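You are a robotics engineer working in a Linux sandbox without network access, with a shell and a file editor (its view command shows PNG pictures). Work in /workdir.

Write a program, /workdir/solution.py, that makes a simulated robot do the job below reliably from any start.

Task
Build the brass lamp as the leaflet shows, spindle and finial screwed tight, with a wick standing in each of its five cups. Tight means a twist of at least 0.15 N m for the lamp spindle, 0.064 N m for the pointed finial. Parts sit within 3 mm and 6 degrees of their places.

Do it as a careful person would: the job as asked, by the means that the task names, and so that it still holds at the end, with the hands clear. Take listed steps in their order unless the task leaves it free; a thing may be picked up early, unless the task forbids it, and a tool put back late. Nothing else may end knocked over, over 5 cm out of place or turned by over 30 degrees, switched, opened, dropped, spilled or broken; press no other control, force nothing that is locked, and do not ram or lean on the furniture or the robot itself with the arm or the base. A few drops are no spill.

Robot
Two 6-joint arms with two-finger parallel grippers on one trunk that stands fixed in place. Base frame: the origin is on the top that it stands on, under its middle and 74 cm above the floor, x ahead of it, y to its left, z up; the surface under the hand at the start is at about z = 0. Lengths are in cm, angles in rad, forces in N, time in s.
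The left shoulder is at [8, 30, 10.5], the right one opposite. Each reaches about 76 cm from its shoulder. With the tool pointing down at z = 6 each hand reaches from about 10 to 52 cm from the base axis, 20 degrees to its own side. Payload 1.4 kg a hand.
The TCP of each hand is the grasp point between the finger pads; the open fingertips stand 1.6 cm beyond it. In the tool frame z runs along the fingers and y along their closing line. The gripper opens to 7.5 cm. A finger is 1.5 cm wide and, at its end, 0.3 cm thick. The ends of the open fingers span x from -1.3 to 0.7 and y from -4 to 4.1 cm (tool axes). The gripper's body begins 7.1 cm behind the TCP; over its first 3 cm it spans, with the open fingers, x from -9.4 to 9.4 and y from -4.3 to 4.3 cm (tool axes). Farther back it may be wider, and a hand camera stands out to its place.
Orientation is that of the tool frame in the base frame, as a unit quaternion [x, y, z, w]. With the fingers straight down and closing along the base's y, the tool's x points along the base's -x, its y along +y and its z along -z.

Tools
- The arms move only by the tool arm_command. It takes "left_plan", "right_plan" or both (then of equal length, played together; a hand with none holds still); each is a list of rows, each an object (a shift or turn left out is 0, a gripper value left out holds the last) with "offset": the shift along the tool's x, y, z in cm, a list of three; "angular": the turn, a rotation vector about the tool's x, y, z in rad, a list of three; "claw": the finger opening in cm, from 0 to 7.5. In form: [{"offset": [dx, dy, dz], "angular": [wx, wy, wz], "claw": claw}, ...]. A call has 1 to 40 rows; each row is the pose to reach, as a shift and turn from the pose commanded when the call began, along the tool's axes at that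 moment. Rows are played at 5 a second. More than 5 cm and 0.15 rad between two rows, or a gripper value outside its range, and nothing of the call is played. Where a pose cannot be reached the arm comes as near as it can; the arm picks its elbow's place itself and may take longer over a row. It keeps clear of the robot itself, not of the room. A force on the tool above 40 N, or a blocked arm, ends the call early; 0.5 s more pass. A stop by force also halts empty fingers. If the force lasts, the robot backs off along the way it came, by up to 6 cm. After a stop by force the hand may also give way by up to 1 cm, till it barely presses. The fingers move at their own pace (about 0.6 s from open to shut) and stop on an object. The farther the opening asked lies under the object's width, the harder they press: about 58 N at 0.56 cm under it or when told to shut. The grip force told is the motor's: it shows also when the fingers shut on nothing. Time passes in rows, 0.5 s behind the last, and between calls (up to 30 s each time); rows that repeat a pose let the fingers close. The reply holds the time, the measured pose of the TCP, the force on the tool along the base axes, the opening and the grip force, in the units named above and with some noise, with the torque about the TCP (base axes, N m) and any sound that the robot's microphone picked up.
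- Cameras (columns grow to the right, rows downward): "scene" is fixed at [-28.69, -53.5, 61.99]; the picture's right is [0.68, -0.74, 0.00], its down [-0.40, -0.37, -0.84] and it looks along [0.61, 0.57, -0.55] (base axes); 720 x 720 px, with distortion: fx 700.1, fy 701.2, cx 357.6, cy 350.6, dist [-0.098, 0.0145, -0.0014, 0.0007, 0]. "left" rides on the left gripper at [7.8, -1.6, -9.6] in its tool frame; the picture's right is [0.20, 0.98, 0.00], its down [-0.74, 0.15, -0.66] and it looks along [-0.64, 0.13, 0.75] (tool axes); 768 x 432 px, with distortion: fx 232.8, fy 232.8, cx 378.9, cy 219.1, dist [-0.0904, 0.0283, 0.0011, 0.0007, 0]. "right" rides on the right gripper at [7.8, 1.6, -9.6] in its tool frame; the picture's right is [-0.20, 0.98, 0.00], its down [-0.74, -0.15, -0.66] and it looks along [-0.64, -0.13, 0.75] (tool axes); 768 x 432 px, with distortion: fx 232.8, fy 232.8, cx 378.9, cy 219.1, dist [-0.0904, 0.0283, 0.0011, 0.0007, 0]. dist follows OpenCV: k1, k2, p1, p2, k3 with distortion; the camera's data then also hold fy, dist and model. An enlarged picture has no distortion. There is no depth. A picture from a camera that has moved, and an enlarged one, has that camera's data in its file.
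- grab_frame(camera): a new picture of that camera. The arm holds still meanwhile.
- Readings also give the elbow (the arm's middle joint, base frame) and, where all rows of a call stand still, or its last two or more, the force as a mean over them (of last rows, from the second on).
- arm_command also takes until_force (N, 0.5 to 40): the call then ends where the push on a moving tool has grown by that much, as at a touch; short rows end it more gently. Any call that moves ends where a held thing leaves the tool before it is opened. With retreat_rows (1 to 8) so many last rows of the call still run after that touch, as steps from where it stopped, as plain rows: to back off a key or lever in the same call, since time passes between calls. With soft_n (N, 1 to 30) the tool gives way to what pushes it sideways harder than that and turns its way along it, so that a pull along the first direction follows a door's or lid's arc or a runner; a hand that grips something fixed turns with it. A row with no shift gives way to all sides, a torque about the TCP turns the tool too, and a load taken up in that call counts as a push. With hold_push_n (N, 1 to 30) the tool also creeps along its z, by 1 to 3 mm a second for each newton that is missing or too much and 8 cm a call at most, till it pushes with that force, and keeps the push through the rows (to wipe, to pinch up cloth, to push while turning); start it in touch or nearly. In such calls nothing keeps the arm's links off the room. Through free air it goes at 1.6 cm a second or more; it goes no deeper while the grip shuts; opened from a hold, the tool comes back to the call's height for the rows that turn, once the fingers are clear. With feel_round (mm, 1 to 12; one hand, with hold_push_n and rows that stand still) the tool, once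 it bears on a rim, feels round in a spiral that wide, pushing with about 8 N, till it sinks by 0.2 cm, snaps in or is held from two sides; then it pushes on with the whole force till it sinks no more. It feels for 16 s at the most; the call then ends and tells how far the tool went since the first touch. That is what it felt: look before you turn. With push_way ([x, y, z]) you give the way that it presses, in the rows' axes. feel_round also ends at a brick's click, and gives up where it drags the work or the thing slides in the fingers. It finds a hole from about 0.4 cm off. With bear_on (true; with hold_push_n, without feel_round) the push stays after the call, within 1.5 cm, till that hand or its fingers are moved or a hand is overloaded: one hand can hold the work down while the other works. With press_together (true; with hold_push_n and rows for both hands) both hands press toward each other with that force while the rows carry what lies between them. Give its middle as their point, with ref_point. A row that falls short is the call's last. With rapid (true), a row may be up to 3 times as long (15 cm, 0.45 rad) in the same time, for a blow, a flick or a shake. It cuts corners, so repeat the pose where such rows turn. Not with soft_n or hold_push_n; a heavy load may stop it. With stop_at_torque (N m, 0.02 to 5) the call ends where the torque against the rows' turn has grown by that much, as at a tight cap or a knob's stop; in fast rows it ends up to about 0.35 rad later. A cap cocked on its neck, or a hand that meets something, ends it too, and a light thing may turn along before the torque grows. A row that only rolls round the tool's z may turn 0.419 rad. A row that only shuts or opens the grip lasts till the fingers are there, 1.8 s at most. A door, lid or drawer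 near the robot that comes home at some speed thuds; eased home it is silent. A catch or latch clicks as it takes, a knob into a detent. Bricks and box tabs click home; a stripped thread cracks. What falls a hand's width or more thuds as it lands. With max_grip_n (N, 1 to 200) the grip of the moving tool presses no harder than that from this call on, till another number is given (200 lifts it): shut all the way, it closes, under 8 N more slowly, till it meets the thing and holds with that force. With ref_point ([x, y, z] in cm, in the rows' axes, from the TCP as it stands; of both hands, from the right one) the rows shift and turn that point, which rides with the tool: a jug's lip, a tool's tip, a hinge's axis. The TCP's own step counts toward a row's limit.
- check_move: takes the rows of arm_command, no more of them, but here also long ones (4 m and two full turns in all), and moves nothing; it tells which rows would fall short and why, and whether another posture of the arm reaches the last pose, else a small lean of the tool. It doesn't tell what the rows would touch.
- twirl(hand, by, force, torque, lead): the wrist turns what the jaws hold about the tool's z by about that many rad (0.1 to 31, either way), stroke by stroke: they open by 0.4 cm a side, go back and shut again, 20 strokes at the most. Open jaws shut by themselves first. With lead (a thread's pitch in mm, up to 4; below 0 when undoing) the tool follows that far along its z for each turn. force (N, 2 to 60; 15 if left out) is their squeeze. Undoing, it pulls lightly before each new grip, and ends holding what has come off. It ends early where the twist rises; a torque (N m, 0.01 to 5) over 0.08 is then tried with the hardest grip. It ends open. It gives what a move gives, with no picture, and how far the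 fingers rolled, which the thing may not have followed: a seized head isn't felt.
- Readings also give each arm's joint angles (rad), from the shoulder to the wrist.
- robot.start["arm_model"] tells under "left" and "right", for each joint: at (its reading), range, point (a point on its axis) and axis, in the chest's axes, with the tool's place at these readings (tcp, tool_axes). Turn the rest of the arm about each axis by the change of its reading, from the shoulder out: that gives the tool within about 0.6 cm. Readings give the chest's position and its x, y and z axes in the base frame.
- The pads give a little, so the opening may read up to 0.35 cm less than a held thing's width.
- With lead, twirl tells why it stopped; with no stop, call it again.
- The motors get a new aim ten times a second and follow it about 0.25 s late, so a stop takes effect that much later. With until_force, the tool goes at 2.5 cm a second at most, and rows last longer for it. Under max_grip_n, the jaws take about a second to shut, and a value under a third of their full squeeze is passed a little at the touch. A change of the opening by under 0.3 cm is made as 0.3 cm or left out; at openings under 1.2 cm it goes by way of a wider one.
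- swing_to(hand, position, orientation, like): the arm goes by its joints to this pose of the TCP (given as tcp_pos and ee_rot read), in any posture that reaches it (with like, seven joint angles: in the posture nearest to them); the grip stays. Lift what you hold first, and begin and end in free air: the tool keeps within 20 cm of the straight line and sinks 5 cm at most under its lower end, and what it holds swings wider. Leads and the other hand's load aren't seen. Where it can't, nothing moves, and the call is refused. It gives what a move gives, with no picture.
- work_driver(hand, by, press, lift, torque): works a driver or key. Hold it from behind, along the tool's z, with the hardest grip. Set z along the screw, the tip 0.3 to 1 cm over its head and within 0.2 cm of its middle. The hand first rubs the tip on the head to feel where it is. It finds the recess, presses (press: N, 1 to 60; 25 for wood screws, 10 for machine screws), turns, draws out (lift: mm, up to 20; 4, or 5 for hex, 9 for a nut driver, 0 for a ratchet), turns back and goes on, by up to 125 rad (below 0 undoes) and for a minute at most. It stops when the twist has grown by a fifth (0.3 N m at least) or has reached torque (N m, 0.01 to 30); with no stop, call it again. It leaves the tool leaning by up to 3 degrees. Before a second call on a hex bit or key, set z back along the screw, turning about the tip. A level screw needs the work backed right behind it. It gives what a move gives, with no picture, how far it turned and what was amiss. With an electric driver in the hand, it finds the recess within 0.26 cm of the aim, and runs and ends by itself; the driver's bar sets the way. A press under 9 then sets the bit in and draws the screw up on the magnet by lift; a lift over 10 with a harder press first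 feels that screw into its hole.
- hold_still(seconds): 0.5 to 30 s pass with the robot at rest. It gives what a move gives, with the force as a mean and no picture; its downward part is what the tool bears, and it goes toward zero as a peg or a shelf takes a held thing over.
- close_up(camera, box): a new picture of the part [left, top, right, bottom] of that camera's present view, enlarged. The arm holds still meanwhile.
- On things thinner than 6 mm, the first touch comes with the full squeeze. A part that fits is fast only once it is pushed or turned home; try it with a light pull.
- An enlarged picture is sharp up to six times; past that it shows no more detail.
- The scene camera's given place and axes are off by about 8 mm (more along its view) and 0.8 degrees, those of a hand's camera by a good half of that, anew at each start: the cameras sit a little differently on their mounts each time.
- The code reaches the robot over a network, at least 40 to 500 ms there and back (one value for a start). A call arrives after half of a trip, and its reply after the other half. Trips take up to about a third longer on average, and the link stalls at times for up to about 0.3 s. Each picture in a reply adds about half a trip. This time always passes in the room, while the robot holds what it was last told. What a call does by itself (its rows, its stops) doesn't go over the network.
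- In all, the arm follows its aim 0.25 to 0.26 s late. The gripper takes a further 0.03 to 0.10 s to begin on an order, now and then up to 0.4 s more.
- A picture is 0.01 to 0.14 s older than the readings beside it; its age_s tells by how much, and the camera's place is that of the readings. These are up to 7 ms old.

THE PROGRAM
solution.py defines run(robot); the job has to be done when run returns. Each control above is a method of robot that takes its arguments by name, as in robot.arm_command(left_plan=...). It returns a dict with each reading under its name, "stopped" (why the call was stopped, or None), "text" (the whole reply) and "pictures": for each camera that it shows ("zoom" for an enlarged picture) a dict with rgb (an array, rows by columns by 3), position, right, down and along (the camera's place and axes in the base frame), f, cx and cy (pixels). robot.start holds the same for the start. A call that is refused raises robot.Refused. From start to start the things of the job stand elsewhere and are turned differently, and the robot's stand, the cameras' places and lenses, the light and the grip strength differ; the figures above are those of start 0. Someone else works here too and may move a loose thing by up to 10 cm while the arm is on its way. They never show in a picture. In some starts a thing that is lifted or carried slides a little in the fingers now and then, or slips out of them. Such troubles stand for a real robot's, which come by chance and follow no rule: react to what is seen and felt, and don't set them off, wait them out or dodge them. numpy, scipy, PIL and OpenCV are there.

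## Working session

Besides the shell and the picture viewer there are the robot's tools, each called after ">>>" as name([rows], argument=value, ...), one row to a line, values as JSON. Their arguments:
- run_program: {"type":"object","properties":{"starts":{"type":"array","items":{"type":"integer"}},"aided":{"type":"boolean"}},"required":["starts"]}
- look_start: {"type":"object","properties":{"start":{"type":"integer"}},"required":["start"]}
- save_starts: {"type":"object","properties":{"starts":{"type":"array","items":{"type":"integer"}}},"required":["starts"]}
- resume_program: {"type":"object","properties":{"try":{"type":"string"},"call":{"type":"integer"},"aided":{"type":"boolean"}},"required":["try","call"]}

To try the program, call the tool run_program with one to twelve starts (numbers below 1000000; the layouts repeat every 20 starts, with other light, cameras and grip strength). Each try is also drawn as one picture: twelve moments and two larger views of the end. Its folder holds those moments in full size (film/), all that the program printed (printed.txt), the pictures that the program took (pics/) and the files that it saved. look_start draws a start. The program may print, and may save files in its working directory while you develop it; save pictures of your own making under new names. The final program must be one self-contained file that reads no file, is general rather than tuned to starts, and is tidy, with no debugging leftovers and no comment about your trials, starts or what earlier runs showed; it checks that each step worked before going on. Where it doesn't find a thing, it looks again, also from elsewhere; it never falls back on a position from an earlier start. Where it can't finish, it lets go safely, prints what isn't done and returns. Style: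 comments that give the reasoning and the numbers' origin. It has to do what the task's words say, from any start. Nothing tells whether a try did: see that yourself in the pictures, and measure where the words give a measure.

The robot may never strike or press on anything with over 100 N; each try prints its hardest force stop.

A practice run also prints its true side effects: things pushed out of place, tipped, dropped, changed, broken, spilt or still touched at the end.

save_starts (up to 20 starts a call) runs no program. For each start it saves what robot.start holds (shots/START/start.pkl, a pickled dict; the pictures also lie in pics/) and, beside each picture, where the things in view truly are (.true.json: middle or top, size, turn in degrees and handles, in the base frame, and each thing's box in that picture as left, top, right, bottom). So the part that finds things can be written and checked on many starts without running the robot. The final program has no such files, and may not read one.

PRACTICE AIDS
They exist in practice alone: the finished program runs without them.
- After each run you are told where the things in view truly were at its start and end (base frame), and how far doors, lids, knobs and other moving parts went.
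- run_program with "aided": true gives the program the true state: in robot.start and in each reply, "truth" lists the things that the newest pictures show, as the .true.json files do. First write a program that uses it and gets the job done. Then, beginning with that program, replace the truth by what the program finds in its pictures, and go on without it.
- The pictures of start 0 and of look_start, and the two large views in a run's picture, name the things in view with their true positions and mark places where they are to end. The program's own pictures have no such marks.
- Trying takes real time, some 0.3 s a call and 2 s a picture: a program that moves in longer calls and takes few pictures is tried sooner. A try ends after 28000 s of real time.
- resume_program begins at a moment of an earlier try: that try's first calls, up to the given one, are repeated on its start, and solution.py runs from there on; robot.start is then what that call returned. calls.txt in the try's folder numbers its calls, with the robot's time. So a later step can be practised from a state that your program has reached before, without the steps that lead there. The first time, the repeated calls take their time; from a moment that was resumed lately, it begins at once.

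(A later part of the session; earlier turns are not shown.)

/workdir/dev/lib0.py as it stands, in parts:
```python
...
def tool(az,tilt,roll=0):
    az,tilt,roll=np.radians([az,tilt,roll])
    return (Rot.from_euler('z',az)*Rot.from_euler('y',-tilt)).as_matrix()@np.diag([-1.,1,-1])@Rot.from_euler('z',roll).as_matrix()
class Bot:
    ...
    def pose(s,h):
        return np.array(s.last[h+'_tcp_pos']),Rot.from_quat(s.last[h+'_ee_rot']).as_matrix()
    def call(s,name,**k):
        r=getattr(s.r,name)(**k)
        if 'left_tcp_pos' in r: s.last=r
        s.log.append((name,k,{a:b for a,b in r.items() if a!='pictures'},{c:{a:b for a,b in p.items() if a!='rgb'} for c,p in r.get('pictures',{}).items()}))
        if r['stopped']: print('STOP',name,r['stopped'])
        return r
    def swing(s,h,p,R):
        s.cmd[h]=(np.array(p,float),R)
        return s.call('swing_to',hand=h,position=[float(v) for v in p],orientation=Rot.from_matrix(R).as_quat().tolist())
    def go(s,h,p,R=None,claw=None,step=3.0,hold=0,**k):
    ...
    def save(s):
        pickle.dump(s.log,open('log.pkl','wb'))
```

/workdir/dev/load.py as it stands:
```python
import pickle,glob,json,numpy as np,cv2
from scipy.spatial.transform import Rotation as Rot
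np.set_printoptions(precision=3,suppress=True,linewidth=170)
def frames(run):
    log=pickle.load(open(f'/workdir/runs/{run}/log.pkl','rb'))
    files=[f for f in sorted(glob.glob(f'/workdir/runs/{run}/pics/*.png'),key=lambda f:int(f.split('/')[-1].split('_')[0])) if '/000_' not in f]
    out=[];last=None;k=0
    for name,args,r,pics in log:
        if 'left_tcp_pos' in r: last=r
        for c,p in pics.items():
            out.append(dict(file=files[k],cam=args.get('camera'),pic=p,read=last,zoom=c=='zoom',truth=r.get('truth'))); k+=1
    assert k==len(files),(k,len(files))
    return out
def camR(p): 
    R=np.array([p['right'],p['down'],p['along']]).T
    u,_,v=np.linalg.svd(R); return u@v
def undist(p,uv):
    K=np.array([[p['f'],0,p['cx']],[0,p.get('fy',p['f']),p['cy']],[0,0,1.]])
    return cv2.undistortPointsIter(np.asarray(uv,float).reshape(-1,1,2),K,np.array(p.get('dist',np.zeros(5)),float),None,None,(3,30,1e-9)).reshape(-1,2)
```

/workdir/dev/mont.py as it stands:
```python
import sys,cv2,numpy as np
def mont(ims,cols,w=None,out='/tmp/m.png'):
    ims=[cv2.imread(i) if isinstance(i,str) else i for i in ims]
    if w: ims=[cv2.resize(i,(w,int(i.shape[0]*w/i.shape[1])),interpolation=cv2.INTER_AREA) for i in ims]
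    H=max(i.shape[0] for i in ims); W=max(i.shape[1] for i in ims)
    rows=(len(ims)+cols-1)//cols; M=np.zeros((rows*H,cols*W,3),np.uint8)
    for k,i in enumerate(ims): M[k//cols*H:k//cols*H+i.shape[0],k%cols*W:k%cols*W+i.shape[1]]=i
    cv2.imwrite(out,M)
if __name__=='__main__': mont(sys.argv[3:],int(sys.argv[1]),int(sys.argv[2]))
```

View /tmp/m.png

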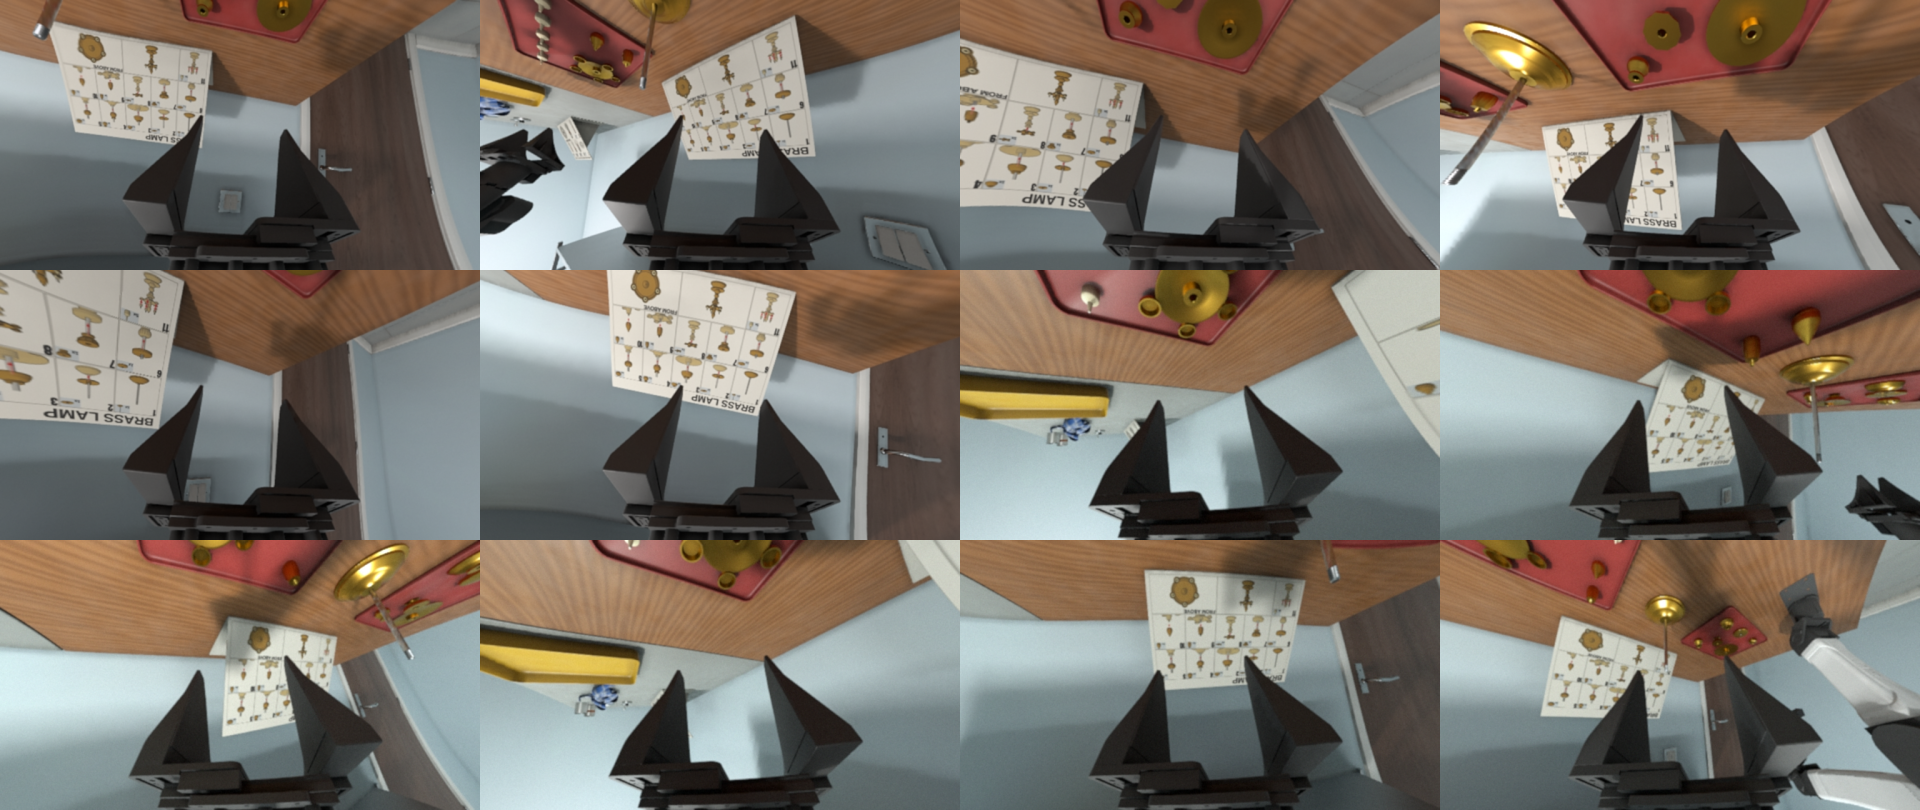

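```bash
cd /workdir/dev; cat > ba.py <<'E'
from load import *
import sys,scipy.sparse as sp
run=sys.argv[1]
F,pairs=pickle.load(open(f'/tmp/sfm_{run}.pkl','rb'))
par={}
def find(a):
    while par.setdefault(a,a)!=a:
        par[a]=par[par[a]]; a=par[a]
    return a
mem={}
for i,j,ia,ib in sorted(pairs,key=lambda p:-len(p[2])):
    for x,y in zip(ia,ib):
        a,b=find((i,x)),find((j,y))
        if a==b: continue
        ma,mb=mem.setdefault(a,{a[0]:a[1]}),mem.setdefault(b,{b[0]:b[1]})
        if set(ma)&set(mb): continue
        par[b]=a; ma.update(mb); del mem[b]
tracks=[m for m in mem.values() if len(m)>=4]
R=np.array([f['R'] for f in F]); t=np.array([f['t'] for f in F]); R0=R.copy(); t0=t.copy()
ci=[];pi=[];xy=[];X=[]
for m in tracks:
    c=np.array(list(m)); o=np.array([F[i]['xy'][k] for i,k in m.items()])
    d=np.einsum('nij,nj->ni',R[c],np.c_[o,np.ones(len(o))]); d/=np.linalg.norm(d,axis=1)[:,None]
    A=np.eye(3)-d[:,:,None]*d[:,None]; 
    if np.linalg.eigvalsh(A.sum(0))[0]/len(c)<0.02: continue
    x=np.linalg.solve(A.sum(0),np.einsum('nij,nj->i',A,t[c]))
    v=x-t[c]; ang=np.arccos((v*d).sum(1)/np.linalg.norm(v,axis=1))
    if np.median(ang)>0.1: continue
    k=ang<0.2
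    ci+=list(c[k]);pi+=[len(X)]*k.sum();xy+=list(o[k]);X.append(x)
ci=np.array(ci);pi=np.array(pi);xy=np.array(xy);X=np.array(X);print(len(X),len(ci))
def skew(v):
    S=np.zeros((len(v),3,3));S[:,0,1]=-v[:,2];S[:,0,2]=v[:,1];S[:,1,2]=-v[:,0];return S-S.transpose(0,2,1)
n=len(F)
for it in range(50):
    v=X[pi]-t[ci]; c=np.einsum('nji,nj->ni',R[ci],v); z=np.maximum(c[:,2],1)
    r=(c[:,:2]/z[:,None]-xy)*233; e=np.linalg.norm(r,axis=1)
    s=max(0.5,8*0.85**it); w=1/(1+(e/s)**2)
    P=np.zeros((len(z),2,3));P[:,0,0]=P[:,1,1]=233/z;P[:,:,2]=-233*c[:,:2]/z[:,None]**2
    JX=P@R[ci].transpose(0,2,1)*w[:,None,None]**.5; Jc=np.concatenate([JX@skew(v),-JX],2); rw=r*w[:,None]**.5
    rows=np.arange(2*len(z)).reshape(-1,2,1)
    A=sp.csr_matrix((Jc.ravel(),(np.broadcast_to(rows,Jc.shape).ravel(),np.broadcast_to(ci[:,None,None]*6+np.arange(6),Jc.shape).ravel())),shape=(2*len(z),6*n))
    B=sp.csr_matrix((JX.ravel(),(np.broadcast_to(rows,JX.shape).ravel(),np.broadcast_to(pi[:,None,None]*3+np.arange(3),JX.shape).ravel())),shape=(2*len(z),3*len(X)))
    V=np.zeros((len(X),3,3));np.add.at(V,pi,JX.transpose(0,2,1)@JX);Vi=sp.block_diag(list(np.linalg.inv(V+1e-2*np.eye(3)))).tocsr()
    W=A.T@B; pw=np.tile([100,100,100,.2,.2,.2],n)
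    dev=np.c_[Rot.from_matrix(R@R0.transpose(0,2,1)).as_rotvec(),t-t0].ravel()
    H=(A.T@A-W@Vi@W.T).toarray(); gb=B.T@rw.ravel()
    dc=-np.linalg.solve(H+np.diag(pw),A.T@rw.ravel()-W@(Vi@gb)+pw*dev); dx=-Vi@(gb+W.T@dc)
    dc=dc.reshape(-1,6);R=Rot.from_rotvec(dc[:,:3]).as_matrix()@R;t=t+dc[:,3:];X=X+dx.reshape(-1,3)
print('med',np.median(e),(e<1).mean())
cnt=np.bincount(ci[e<1],minlength=n)
for i,f in enumerate(F):
    f['Rt']=R[i];f['tt']=t[i];f['n']=cnt[i];f['H']=H[i*6:i*6+6,i*6:i*6+6]
good=np.bincount(pi[e<1],minlength=len(X))>=5
pickle.dump((F,X[good]),open(f'/tmp/ba_{run}.pkl','wb'))
for i,f in enumerate(F):
    if f['n']>40 and i%2==0:
        h=f['cam'];Rr=Rot.from_quat(f['read'][h+'_ee_rot']).as_matrix();dR=R[i]@R0[i].T
        tcp=np.array(f['read'][h+'_tcp_pos'])
        print(i,h[0],cnt[i],'rot(tool)',np.degrees(Rr.T@Rot.from_matrix(dR).as_rotvec()).round(2),'dtcp',(t[i]+dR@(tcp-t0[i])-tcp).round(2),np.array(f['read'][h+'_joint angles'])[[0,1,3,4,5,6]].round(2))
E
time python3 ba.py 005_start3
```

```text
1490 21625
med 0.3981921482754935 0.7875606936416185
0 l 338 rot(tool) [ 0.42 -0.99  3.23] dtcp [ 0.43 -0.52  0.85] [ 0.16 -0.42  1.55  1.42  1.69  0.18]
2 l 377 rot(tool) [-0.72 -1.09  3.52] dtcp [ 0.45 -0.19  0.25] [-0.06  0.11  1.05  1.5   1.46 -0.14]
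4 l 110 rot(tool) [-1.5  -0.7   3.86] dtcp [-0.29  0.    0.34] [-0.18 -0.35  1.97  1.11  1.25 -0.86]
6 l 254 rot(tool) [-0.73 -1.08  3.6 ] dtcp [ 0.06 -0.11  0.3 ] [-0.09 -0.15  1.72  1.06  1.51 -0.35]
8 l 282 rot(tool) [-0.1 -1.2  3.1] dtcp [-0.32 -1.06  0.31] [ 0.47 -0.08  1.44  1.18  1.5  -0.22]
10 l 113 rot(tool) [ 0.49 -0.86  3.17] dtcp [-0.43 -0.47  0.5 ] [ 0.34 -0.47  2.32  0.9   1.78  0.25]
12 l 132 rot(tool) [ 0.72 -0.39  3.41] dtcp [ 0.57 -0.16  0.02] [0.12 0.08 1.34 1.46 1.8  0.69]
14 l 291 rot(tool) [-0.23 -0.85  3.75] dtcp [-0.22 -0.2   0.51] [-0.04 -0.17  2.12  0.48  1.41  0.05]
16 l 297 rot(tool) [-0.31 -1.19  3.39] dtcp [ 0.25 -0.18 -0.03] [-0.05  0.11  1.35  1.44  1.59  0.1 ]
18 l 217 rot(tool) [-0.63 -1.14  3.51] dtcp [-0.37 -0.91  0.09] [ 0.41  0.08  1.22  1.47  1.26 -0.51]
20 l 303 rot(tool) [ 0.35 -0.59  3.39] dtcp [ 0.27 -0.37  0.66] [ 0.13 -0.26  1.81  0.91  1.75  0.43]
22 l 275 rot(tool) [-0.09 -0.9   3.11] dtcp [-0.28 -0.23  0.47] [ 0.1  -0.24  2.18  0.61  1.81  0.19]
24 l 83 rot(tool) [-0.47 -0.93  3.56] dtcp [-0.23 -0.41  0.27] [ 0.1  -0.15  1.92  0.99  1.49 -0.23]
26 l 132 rot(tool) [-0.96 -0.89  3.86] dtcp [-0.41 -0.28  0.65] [ 0.02 -0.56  2.22  0.92  1.17 -0.58]
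28 l 171 rot(tool) [-1.07 -0.75  3.98] dtcp [0.41 0.06 0.29] [-0.23  0.01  1.17  1.52  1.3  -0.64]
32 l 234 rot(tool) [ 0.54 -0.59  3.06] dtcp [ 0.43 -0.34  0.34] [ 0.2  -0.09  1.53  1.18  1.94  0.47]
34 l 346 rot(tool) [-0.26 -1.09  3.62] dtcp [ 0.3  -0.06  0.89] [-0.12 -0.46  1.84  1.09  1.6   0.05]
36 l 346 rot(tool) [ 0.15 -0.95  3.33] dtcp [ 0.09 -0.92  0.64] [ 0.36 -0.17  1.36  1.27  1.46  0.06]
38 l 132 rot(tool) [-0.91 -0.91  3.31] dtcp [-0.26 -0.46 -0.04] [ 0.14  0.09  1.44  1.36  1.43 -0.53]
40 l 501 rot(tool) [ 0.96 -0.32  2.85] dtcp [ 0.06 -1.22  0.17] [0.62 0.21 0.94 1.38 1.87 0.53]
42 l 265 rot(tool) [ 0.05 -0.97  3.46] dtcp [ 0.04 -0.28  0.42] [ 0.07 -0.28  2.    0.97  1.73  0.24]
44 l 295 rot(tool) [ 0.91 -0.36  2.88] dtcp [ 0.14 -0.85  0.62] [ 0.47 -0.35  1.64  1.4   1.8   0.65]
46 l 252 rot(tool) [ 0.47 -1.41  2.81] dtcp [-0.62 -1.22  0.94] [ 0.74 -0.48  1.62  1.29  1.51 -0.04]
50 r 177 rot(tool) [ 1.3   0.52 -2.97] dtcp [-0.33  0.12 -0.15] [ 0.35 -0.25  2.05  0.86  1.92  0.66]
52 r 133 rot(tool) [ 0.42  0.71 -2.13] dtcp [0.8  1.12 0.34] [ 0.91 -0.21  1.53  1.39  1.57 -0.15]
54 r 324 rot(tool) [ 0.74  1.28 -2.42] dtcp [ 0.84  0.97 -0.46] [ 0.58  0.22  1.04  1.23  1.48 -0.29]
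56 r 74 rot(tool) [ 0.93  2.12 -2.39] dtcp [ 0.38  0.33 -0.68] [-0.05 -0.24  2.12  0.68  1.16 -0.76]
58 r 85 rot(tool) [ 0.89  1.75 -2.52] dtcp [0.3  0.12 0.38] [ 0.26 -0.7   2.32  0.9   1.48 -0.22]
60 r 318 rot(tool) [ 0.7   1.13 -2.25] dtcp [ 0.87  0.84 -0.2 ] [ 0.67  0.19  1.    1.28  1.67 -0.11]
62 r 267 rot(tool) [ 1.98  1.45 -3.01] dtcp [-0.4  -0.15 -0.26] [-0.13 -0.38  2.14  0.9   1.51  0.07]
64 r 70 rot(tool) [ 1.17  2.47 -2.48] dtcp [ 0.44  0.11 -0.73] [-0.09 -0.04  1.6   1.17  1.14 -0.56]
66 r 110 rot(tool) [ 1.63  1.64 -2.73] dtcp [ 0.14  0.13 -0.6 ] [ 0.03 -0.12  1.71  1.12  1.37 -0.15]
74 r 102 rot(tool) [ 1.53  1.32 -2.9 ] dtcp [-0.41  0.05 -0.45] [ 0.12 -0.13  2.05  1.01  1.54  0.01]
76 r 71 rot(tool) [ 0.78  2.23 -2.6 ] dtcp [ 0.49  0.44 -0.15] [ 0.03 -0.56  2.09  1.16  1.06 -0.74]
78 r 170 rot(tool) [ 1.23  1.72 -2.53] dtcp [ 0.64  0.26 -0.36] [ 0.13 -0.26  1.68  1.08  1.34 -0.25]
80 r 213 rot(tool) [ 0.78  0.97 -2.55] dtcp [ 0.67  0.53 -0.09] [ 0.56 -0.09  1.38  1.18  1.73  0.2 ]
84 r 255 rot(tool) [ 0.85  0.76 -2.45] dtcp [ 0.59  0.75 -0.41] [0.73 0.33 0.92 1.33 1.78 0.35]
86 r 161 rot(tool) [ 1.44  0.52 -3.12] dtcp [-0.58  0.2  -0.56] [0.31 0.05 1.89 0.96 1.73 0.61]
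88 r 97 rot(tool) [-0.04  0.17 -2.28] dtcp [0.7  1.21 0.57] [ 1.12 -0.3   1.49  1.47  1.69  0.24]
90 r 182 rot(tool) [ 1.01  0.33 -2.87] dtcp [-0.17  0.19 -0.11] [ 0.48 -0.17  1.9   0.89  2.14  0.76]
92 r 222 rot(tool) [ 1.76  0.81 -2.73] dtcp [ 0.1   0.   -0.52] [ 0.15 -0.    1.41  1.22  1.7   0.44]
94 r 72 rot(tool) [ 0.48  0.22 -3.5 ] dtcp [-0.37 -0.22 -0.34] [ 0.24 -0.28  2.01  1.    1.97  0.88]
real	0m5.315s
user	0m5.368s
sys	0m0.132s
```

```bash
cd /workdir/dev; cat > fitk.py <<'E'
from load import *
import sys
from scipy.optimize import least_squares
run=sys.argv[1]; start=run.split('start')[1]
F,X=pickle.load(open(f'/tmp/ba_{run}.pkl','rb'))
d=pickle.load(open(f'/workdir/shots/{int(start)%20}/start.pkl','rb')); M=d['arm_model']; chest=np.array([0,0,10.5])
idx=[0,1,3,4,5,6]
def chain(side,q):
    m=M[side]; R=np.eye(3); t=np.zeros(3); A=[];P=[]
    for i in idx:
        a=np.array(m['axis'][i]); a/=np.linalg.norm(a); p=np.array(m['point'][i])
        A.append(R@a);P.append(R@p+t+chest)
        Ri=Rot.from_rotvec(a*(q[i]-m['at'][i])).as_matrix()
        t=t+R@(p-Ri@p); R=R@Ri
    return np.array(A),np.array(P),R@np.array(m['tcp'])+t+chest,R@np.array(m['tool_axes']).T
F=[f for f in F if f['n']>60]
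for f in F:
    h=f['cam'];f['A'],f['P'],p,R=chain(h,f['read'][h+'_joint angles']); f['Rtool']=R
    f['fkerr']=p-f['read'][h+'_tcp_pos']
    P=f['P']; com=[(P[1]+P[2])/2,(P[2]+P[3])/2,P[4],P[5],p-R[:,2]*10]; ms=[1.4,1.0,.45,.4,.6]
    f['tau']=np.array([0]+[sum(f['A'][j]@np.cross(com[k]-P[j],[0,0,-9.8*ms[k]])/100 for k in range(j-1,5)) for j in range(1,6)])
    w,v=np.linalg.eigh(np.linalg.inv(np.linalg.inv(f['H'])+np.diag([1e-6]*3+[1e-3]*3)));f['W']=(v*np.sqrt(w)).T
print('fk err',np.std([f['fkerr'] for f in F],0),np.mean([f['fkerr'] for f in F],0))
def res(x,mode,raw=False):
    out=[]
    for f in F:
        o=7+(0 if f['cam']=='left' else 20); y=x[o:o+20]
        dq=y[:6].copy()
        if mode>=1: dq[1:5]+=y[12:16]*f['tau'][1:5]
        if mode>=2: dq[4]+=y[16]*np.tanh(f['tau'][4]/0.02)
        R=Rot.from_rotvec(f['Rtool']@y[6:9]).as_matrix()@f['R']; t=f['t']+f['Rtool']@y[9:12]
        for j in range(5,-1,-1):
            Q=Rot.from_rotvec(f['A'][j]*dq[j]).as_matrix(); R=Q@R; t=f['P'][j]+Q@(t-f['P'][j])
        G=Rot.from_rotvec(x[:3]).as_matrix(); R=G@R; t=G@t*(1+x[6])+x[3:6]
        e=np.r_[Rot.from_matrix(f['Rt']@R.T).as_rotvec(),f['tt']-t]
        out.append(e if raw else f['W']@e)
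    return np.array(out) if raw else np.r_[np.ravel(out),x[7:]/np.tile([.05]*6+[.01]*3+[.5]*3+[.02]*8,2)]
for mode in (0,1,2):
    s=least_squares(res,np.zeros(47),args=(mode,),loss='soft_l1',f_scale=2,max_nfev=25)
    e=res(s.x,mode,True); print(mode,'cost',s.cost,'mad deg',np.degrees(np.median(abs(e[:,:3]),0))*1.48,'cm',np.median(abs(e[:,3:]),0)*1.48,'gauge',np.degrees(s.x[:3]),s.x[3:7])
    for o in (7,27):
        y=s.x[o:o+20];print('   off',np.degrees(y[:6]),'mount',np.degrees(y[6:9]),y[9:12],'comp',np.degrees(y[12:17]))
print(np.array([f['tau'] for f in F]).mean(0),np.array([f['tau'] for f in F]).std(0))
for f,ee in list(zip(F,e))[:24]: print(f['n'],np.degrees(f['Rtool'].T@ee[:3]).round(2),ee[3:].round(2),f['tau'][4].round(2))
E
time python3 fitk.py 005_start3
```

```text
fk err [0.022 0.019 0.029] [-0.008 -0.002 -0.002]
0 cost 349.8919308220672 mad deg [0.142 0.137 0.17 ] cm [0.071 0.08  0.086] gauge [0.379 1.471 0.511] [-1.648  0.754  1.564 -0.004]
   off [ 0.937  0.888  0.048 -3.539 -0.482 -2.707] mount [-0.615  0.096  0.292] [ 0.044 -0.743  0.441] comp [ 0. -0.  0. -0. -0.]
   off [ 0.044  1.162 -0.072 -1.831  2.121 -2.631] mount [0.021 0.691 0.009] [-0.014 -0.403  0.453] comp [0. 0. 0. 0. 0.]
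1 cost 341.7824016657885 mad deg [0.121 0.109 0.174] cm [0.067 0.08  0.115] gauge [0.368 1.438 0.538] [-1.62   0.717  1.898 -0.004]
   off [ 0.93   0.441 -0.081 -3.848 -0.482 -4.979] mount [-0.608  0.16  -1.957] [ 0.108 -1.215  0.811] comp [ 0.044  0.066  0.486  1.46  -0.   ]
   off [ 0.073  0.831 -1.253 -1.777  2.1   -1.322] mount [ 0.051  0.738 -1.23 ] [ 0.171 -0.636  0.789] comp [0.039 0.243 0.051 0.675 0.   ]
2 cost 297.20704518753485 mad deg [0.112 0.119 0.164] cm [0.06  0.069 0.091] gauge [0.39  1.427 0.555] [-1.612  0.717  1.722 -0.004]
   off [ 0.908  0.575 -0.421 -3.692 -0.507 -2.752] mount [-0.592  0.163  0.292] [ 0.109 -0.744  0.689] comp [0.034 0.095 0.384 0.289 0.06 ]
   off [ 0.052  0.893 -1.34  -1.7    2.124 -2.582] mount [0.029 0.737 0.008] [ 0.06  -0.383  0.649] comp [ 0.037  0.242 -0.004  0.004  0.031]
[ 0.     4.009  5.164  0.68   0.006 -0.001] [0.    1.717 0.321 0.205 0.051 0.021]
338 [ 0.2   0.07 -0.03] [-0.05  0.    0.04] -0.01
143 [-0.04  0.14 -0.23] [-0.01 -0.07  0.1 ] -0.04
377 [-0.13 -0.03 -0.2 ] [-0.02  0.03  0.06] 0.02
237 [0.03 0.02 0.01] [-0.1  -0.01  0.01] 0.11
110 [-0.13 -0.06 -0.17] [-0.1  -0.07 -0.16] -0.02
246 [ 0.1  -0.08  0.07] [-0.01 -0.01  0.02] -0.05
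254 [ 0.01 -0.01 -0.08] [0.01 0.02 0.04] -0.05
264 [-0.09 -0.06  0.1 ] [-0.02 -0.05  0.06] -0.06
282 [-0.2  -0.03 -0.13] [-0.06 -0.12 -0.02] -0.01
208 [-0.16 -0.32  0.51] [-0.07 -0.04 -0.34] -0.07
113 [-0.01  0.09  0.12] [-0.06  0.09  0.02] -0.04
62 [-0.22 -0.57 -0.35] [-0.03 -0.25 -0.53] -0.07
132 [0.21 0.31 0.26] [0.09 0.21 0.12] 0.04
304 [-0.03  0.02  0.03] [ 0.07  0.04 -0.01] 0.07
291 [ 0.01 -0.04 -0.01] [ 0.03  0.07 -0.01] 0.07
295 [-0.02  0.03  0.08] [ 0.04 -0.01 -0.03] 0.07
297 [ 0.07  0.03 -0.08] [ 0.01 -0.    0.09] 0.01
107 [0.05 0.05 0.14] [-0.12 -0.07 -0.15] 0.04
217 [-0.15  0.05 -0.14] [-0.01 -0.08 -0.04] 0.04
237 [-0.28  0.01 -0.1 ] [-0.05 -0.   -0.1 ] 0.05
303 [-0.01  0.05  0.14] [-0.02  0.04  0.08] 0.01
265 [ 0.34 -0.06  0.18] [ 0.07  0.01 -0.09] -0.06
275 [-0.28  0.01 -0.08] [-0.12 -0.04  0.06] -0.07
259 [-0.06  0.05  0.23] [-0.02 -0.03  0.06] -0.07
real	0m23.745s
user	0m29.543s
sys	0m0.055s
```

```bash
cd /workdir; cat >> dev/lib0.py <<'E'
IDX=[0,1,3,4,5,6]
def rv(v): return Rot.from_rotvec(v).as_matrix()
def fk(m,q):
    R=np.eye(3); t=np.zeros(3)
    for k,i in enumerate(IDX):
        a=np.array(m['axis'][i]); p=np.array(m['point'][i])
        Ri=rv(a/np.linalg.norm(a)*(q[k]-m['at'][i])); t=t+R@(p-Ri@p); R=R@Ri
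    return R@np.array(m['tcp'])+t+[0,0,10.5], R@Rot.from_matrix(np.array(m['tool_axes']).T).as_matrix()
def ik(m,p,R,q0=None):
    from scipy.optimize import least_squares
    rg=np.array(m['range'])[IDX]
    def f(x):
        pp,RR=fk(m,x); return np.r_[pp-p,20*Rot.from_matrix(RR@R.T).as_rotvec()]
    q0=np.array([0,0,1.8,0.8,1.56,0]) if q0 is None else q0
    s=least_squares(f,q0,bounds=(rg[:,0],rg[:,1])); return s.x,np.linalg.norm(s.fun)
def proj(c,P):
    d=np.array(P)-c['position']; z=d@c['along']
    return np.array([c['f']*(d@c['right'])/z+c['cx'],c['f']*(d@c['down'])/z+c['cy']])
OFF={'left':np.radians([0.937,0.888,0.048,-3.539,-0.482,-2.707]),'right':np.radians([0.044,1.162,-0.072,-1.831,2.121,-2.631])}
def toread(b,h,p,R):
    m=b.r.start['arm_model'][h]; q,e=ik(m,np.array(p,float),R)
    if e>0.05: print('ik',e)
    return fk(m,q-OFF[h])
def truepose(b,h):
    return fk(b.r.start['arm_model'][h],np.array(b.last[h+'_joint angles'])[IDX]+OFF[h])
def zoomat(b,h,P,half):
    p,R=truepose(b,h); s=1 if h=='left' else -1
    c=dict(position=p+R@[7.8,-1.6*s,-9.6],right=R@[.2*s,.98,0],down=R@[-.74,.15*s,-.66],along=R@[-.64,.13*s,.75],f=232.8,cx=378.9,cy=219.1)
    u,v=proj(c,P); w=max(64,232.8*half/np.linalg.norm(c['position']-P)); u=np.clip(u,w,768-w); v=np.clip(v,w*.5625,432-w*.5625)
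    return b.call('close_up',camera=h,box=[int(u-w),int(v-w*.5625),int(u+w),int(v+w*.5625)])
E
cat > dev/e3.py <<'E'
def run(robot):
    b=Bot(robot); T=robot.start['truth']
    b.swing('right',[28,-45,20],tool(-30,35))
    for h,s,names in (('left',1,['drip dish','bell piece','vase piece','fluted ball','wide ring','lotus piece','lamp foot']),('right',-1,['five-cup oil dish','lamp spindle','pointed finial','ghee wick'])):
        for n in names:
            t=[t for t in T if t['name']==n][0]; c=np.array(t['centre']); az=np.degrees(np.arctan2(c[1]-30*s,c[0]-6))
            views=[(5,5,0),(38,5,0),(38,4.5,-40*s)]
            if n=='lamp foot': views=[(30,4,0),(42,3,0),(42,3,40)]
            for tilt,dz,da in views:
                p=np.r_[c[:2],t['foot_top_z'][1]+dz]
                if tilt>30 and n!='lamp foot': p[2]=max(p[2],6.0)
                try:
                    b.swing(h,*toread(b,h,p+[0,0,5],tool(az+da,tilt)))
                except robot.Refused as e:
                    print(n,tilt,da,'refused',e); b.cmd[h]=b.pose(h); continue
                b.go(h,*toread(b,h,p,tool(az+da,tilt)),hold=2); print(n,tilt,da,truepose(b,h)[0]-p)
                zoomat(b,h,c+([0,0,8] if n=='lamp foot' else 0),t['size'][0]*0.9 if n!='lamp foot' else 1)
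                b.go(h,*toread(b,h,p+[0,0,5],tool(az+da,tilt)))
        if h=='left':
            b.swing(h,[24,14,24],tool(-40,35))
            b.swing(h,*toread(b,h,[27,7.5,7],tool(-45,42))); zoomat(b,h,[33.3,1.9,2],9); b.call('grab_frame',camera=h)
            b.swing(h,[24,14,24],tool(-40,35)); b.swing('left',[28,45,25],tool(30,35))
    b.save()
E
cat dev/lib0.py dev/e3.py > solution.py
```

```text
(no output)
```

>>> run_program(starts=[3], aided=true)

```text
start 3: the program ran to its end; ended at 138 s after 133 calls; force stops 0; side effects: none; picture: runs/006_start3/film.png
truly, at the start (base frame, cm): lamp foot middle [33.3, 1.9, 9.2], turned 37.0 degrees; drip dish middle [33.8, 34.3, 1.2], turned -88.0 degrees; bell piece middle [24.4, 19.5, 1.5], turned -88.0 degrees; vase piece middle [36.4, 19.5, 2.0], turned -88.0 degrees; fluted ball middle [23.0, 35.5, 1.4], turned -88.0 degrees; wide ring middle [23.9, 27.5, 1.0], turned -88.0 degrees; lotus piece middle [31.7, 24.6, 1.5], turned -88.0 degrees; five-cup oil dish middle [35.5, -30.3, 1.1], turned -86.0 degrees; ghee wick middle [23.6, -15.4, 1.9], turned 94.0 degrees; ghee wick middle [24.0, -20.3, 1.9], turned 94.0 degrees; ghee wick middle [24.4, -25.3, 1.9], turned 94.0 degrees; ghee wick middle [24.8, -30.3, 1.9], turned 94.0 degrees; ghee wick middle [25.2, -35.3, 1.9], turned 94.0 degrees; lamp spindle middle [37.4, -15.8, 2.6], turned 94.0 degrees; pointed finial middle [30.9, -16.3, 2.4], turned 94.0 degrees; red tray middle [31.6, -24.8, 0.6], turned -86.0 degrees
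truly, at the end (base frame, cm): lamp foot middle [33.3, 1.9, 9.2], turned 37.0 degrees; drip dish middle [33.8, 34.3, 1.2], turned -88.0 degrees; bell piece middle [24.4, 19.5, 1.5], turned -88.0 degrees; vase piece middle [36.4, 19.5, 2.0], turned -88.0 degrees; fluted ball middle [23.0, 35.5, 1.4], turned -88.0 degrees; wide ring middle [23.9, 27.5, 1.0], turned -88.0 degrees; lotus piece middle [31.7, 24.6, 1.5], turned -88.0 degrees; five-cup oil dish middle [35.5, -30.3, 1.1], turned -86.0 degrees; ghee wick middle [23.6, -15.4, 1.9], turned 94.0 degrees; ghee wick middle [24.0, -20.3, 1.9], turned 94.0 degrees; ghee wick middle [24.4, -25.3, 1.9], turned 94.0 degrees; ghee wick middle [24.8, -30.3, 1.9], turned 94.0 degrees; ghee wick middle [25.2, -35.3, 1.9], turned 94.0 degrees; lamp spindle middle [37.4, -15.8, 2.6], turned 94.0 degrees; pointed finial middle [30.9, -16.3, 2.4], turned 94.0 degrees; red tray middle [31.6, -24.8, 0.6], turned -86.0 degrees
drip dish 5 0 [-0.15  -0.012  0.144]
drip dish 38 0 [-0.189 -0.087  0.053]
drip dish 38 -40 [-0.18  -0.022 -0.005]
bell piece 5 0 [-0.171 -0.136  0.093]
bell piece 38 0 [-0.44   0.143  3.121]
bell piece 38 -40 [-0.098  0.217  0.063]
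vase piece 5 0 [-0.18  -0.016  0.113]
vase piece 38 0 [-0.198  0.122 -0.023]
vase piece 38 -40 [-0.188  0.23  -0.007]
fluted ball 5 0 [-0.099 -0.196  0.067]
fluted ball 38 0 refused it found no way there; nothing moved
fluted ball 38 -40 [-0.275  0.02  -0.081]
wide ring 5 0 [-0.129 -0.092  0.104]
wide ring 38 0 refused it found no way there; nothing moved
wide ring 38 -40 [-0.228  0.016 -0.087]
lotus piece 5 0 [-0.151 -0.101  0.089]
lotus piece 38 0 [-0.204 -0.107  0.025]
lotus piece 38 -40 [-0.147  0.203  0.042]
lamp foot 30 0 [-0.26   0.101 -0.167]
lamp foot 42 0 [-0.206  0.094 -0.275]
lamp foot 42 40 [-0.225  0.009 -0.181]
five-cup oil dish 5 0 [-0.138  0.069  0.165]
five-cup oil dish 38 0 [-0.264  0.067  0.028]
five-cup oil dish 38 40 [-0.293  0.022 -0.012]
lamp spindle 5 0 [-0.227 -0.007 -0.1  ]
lamp spindle 38 0 [-0.258 -0.053 -0.024]
lamp spindle 38 40 [-0.145 -0.105  0.041]
pointed finial 5 0 [-0.184  0.018  0.129]
pointed finial 38 0 [-0.216 -0.066  0.09 ]
pointed finial 38 40 [-0.173 -0.174 -0.079]
ghee wick 5 0 [-0.171 -0.041  0.094]
ghee wick 38 0 [-0.228 -0.172 -0.101]
ghee wick 38 40 [-0.193 -0.205 -0.029]
```

```bash
cd /workdir/dev; python3 -c "
from mont import *; import glob
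f=sorted(glob.glob('../runs/006_start3/pics/*.png'))[3:]; print(len(f))
im=[cv2.imread(x)[::-1,::-1].copy() for x in f]
for k,i in enumerate(im): cv2.putText(i,str(k),(5,30),0,1,(255,255,255),2)
mont(im[:16],4,500); mont(im[16:],4,500,'/tmp/m2.png')"
```

```text
33
```

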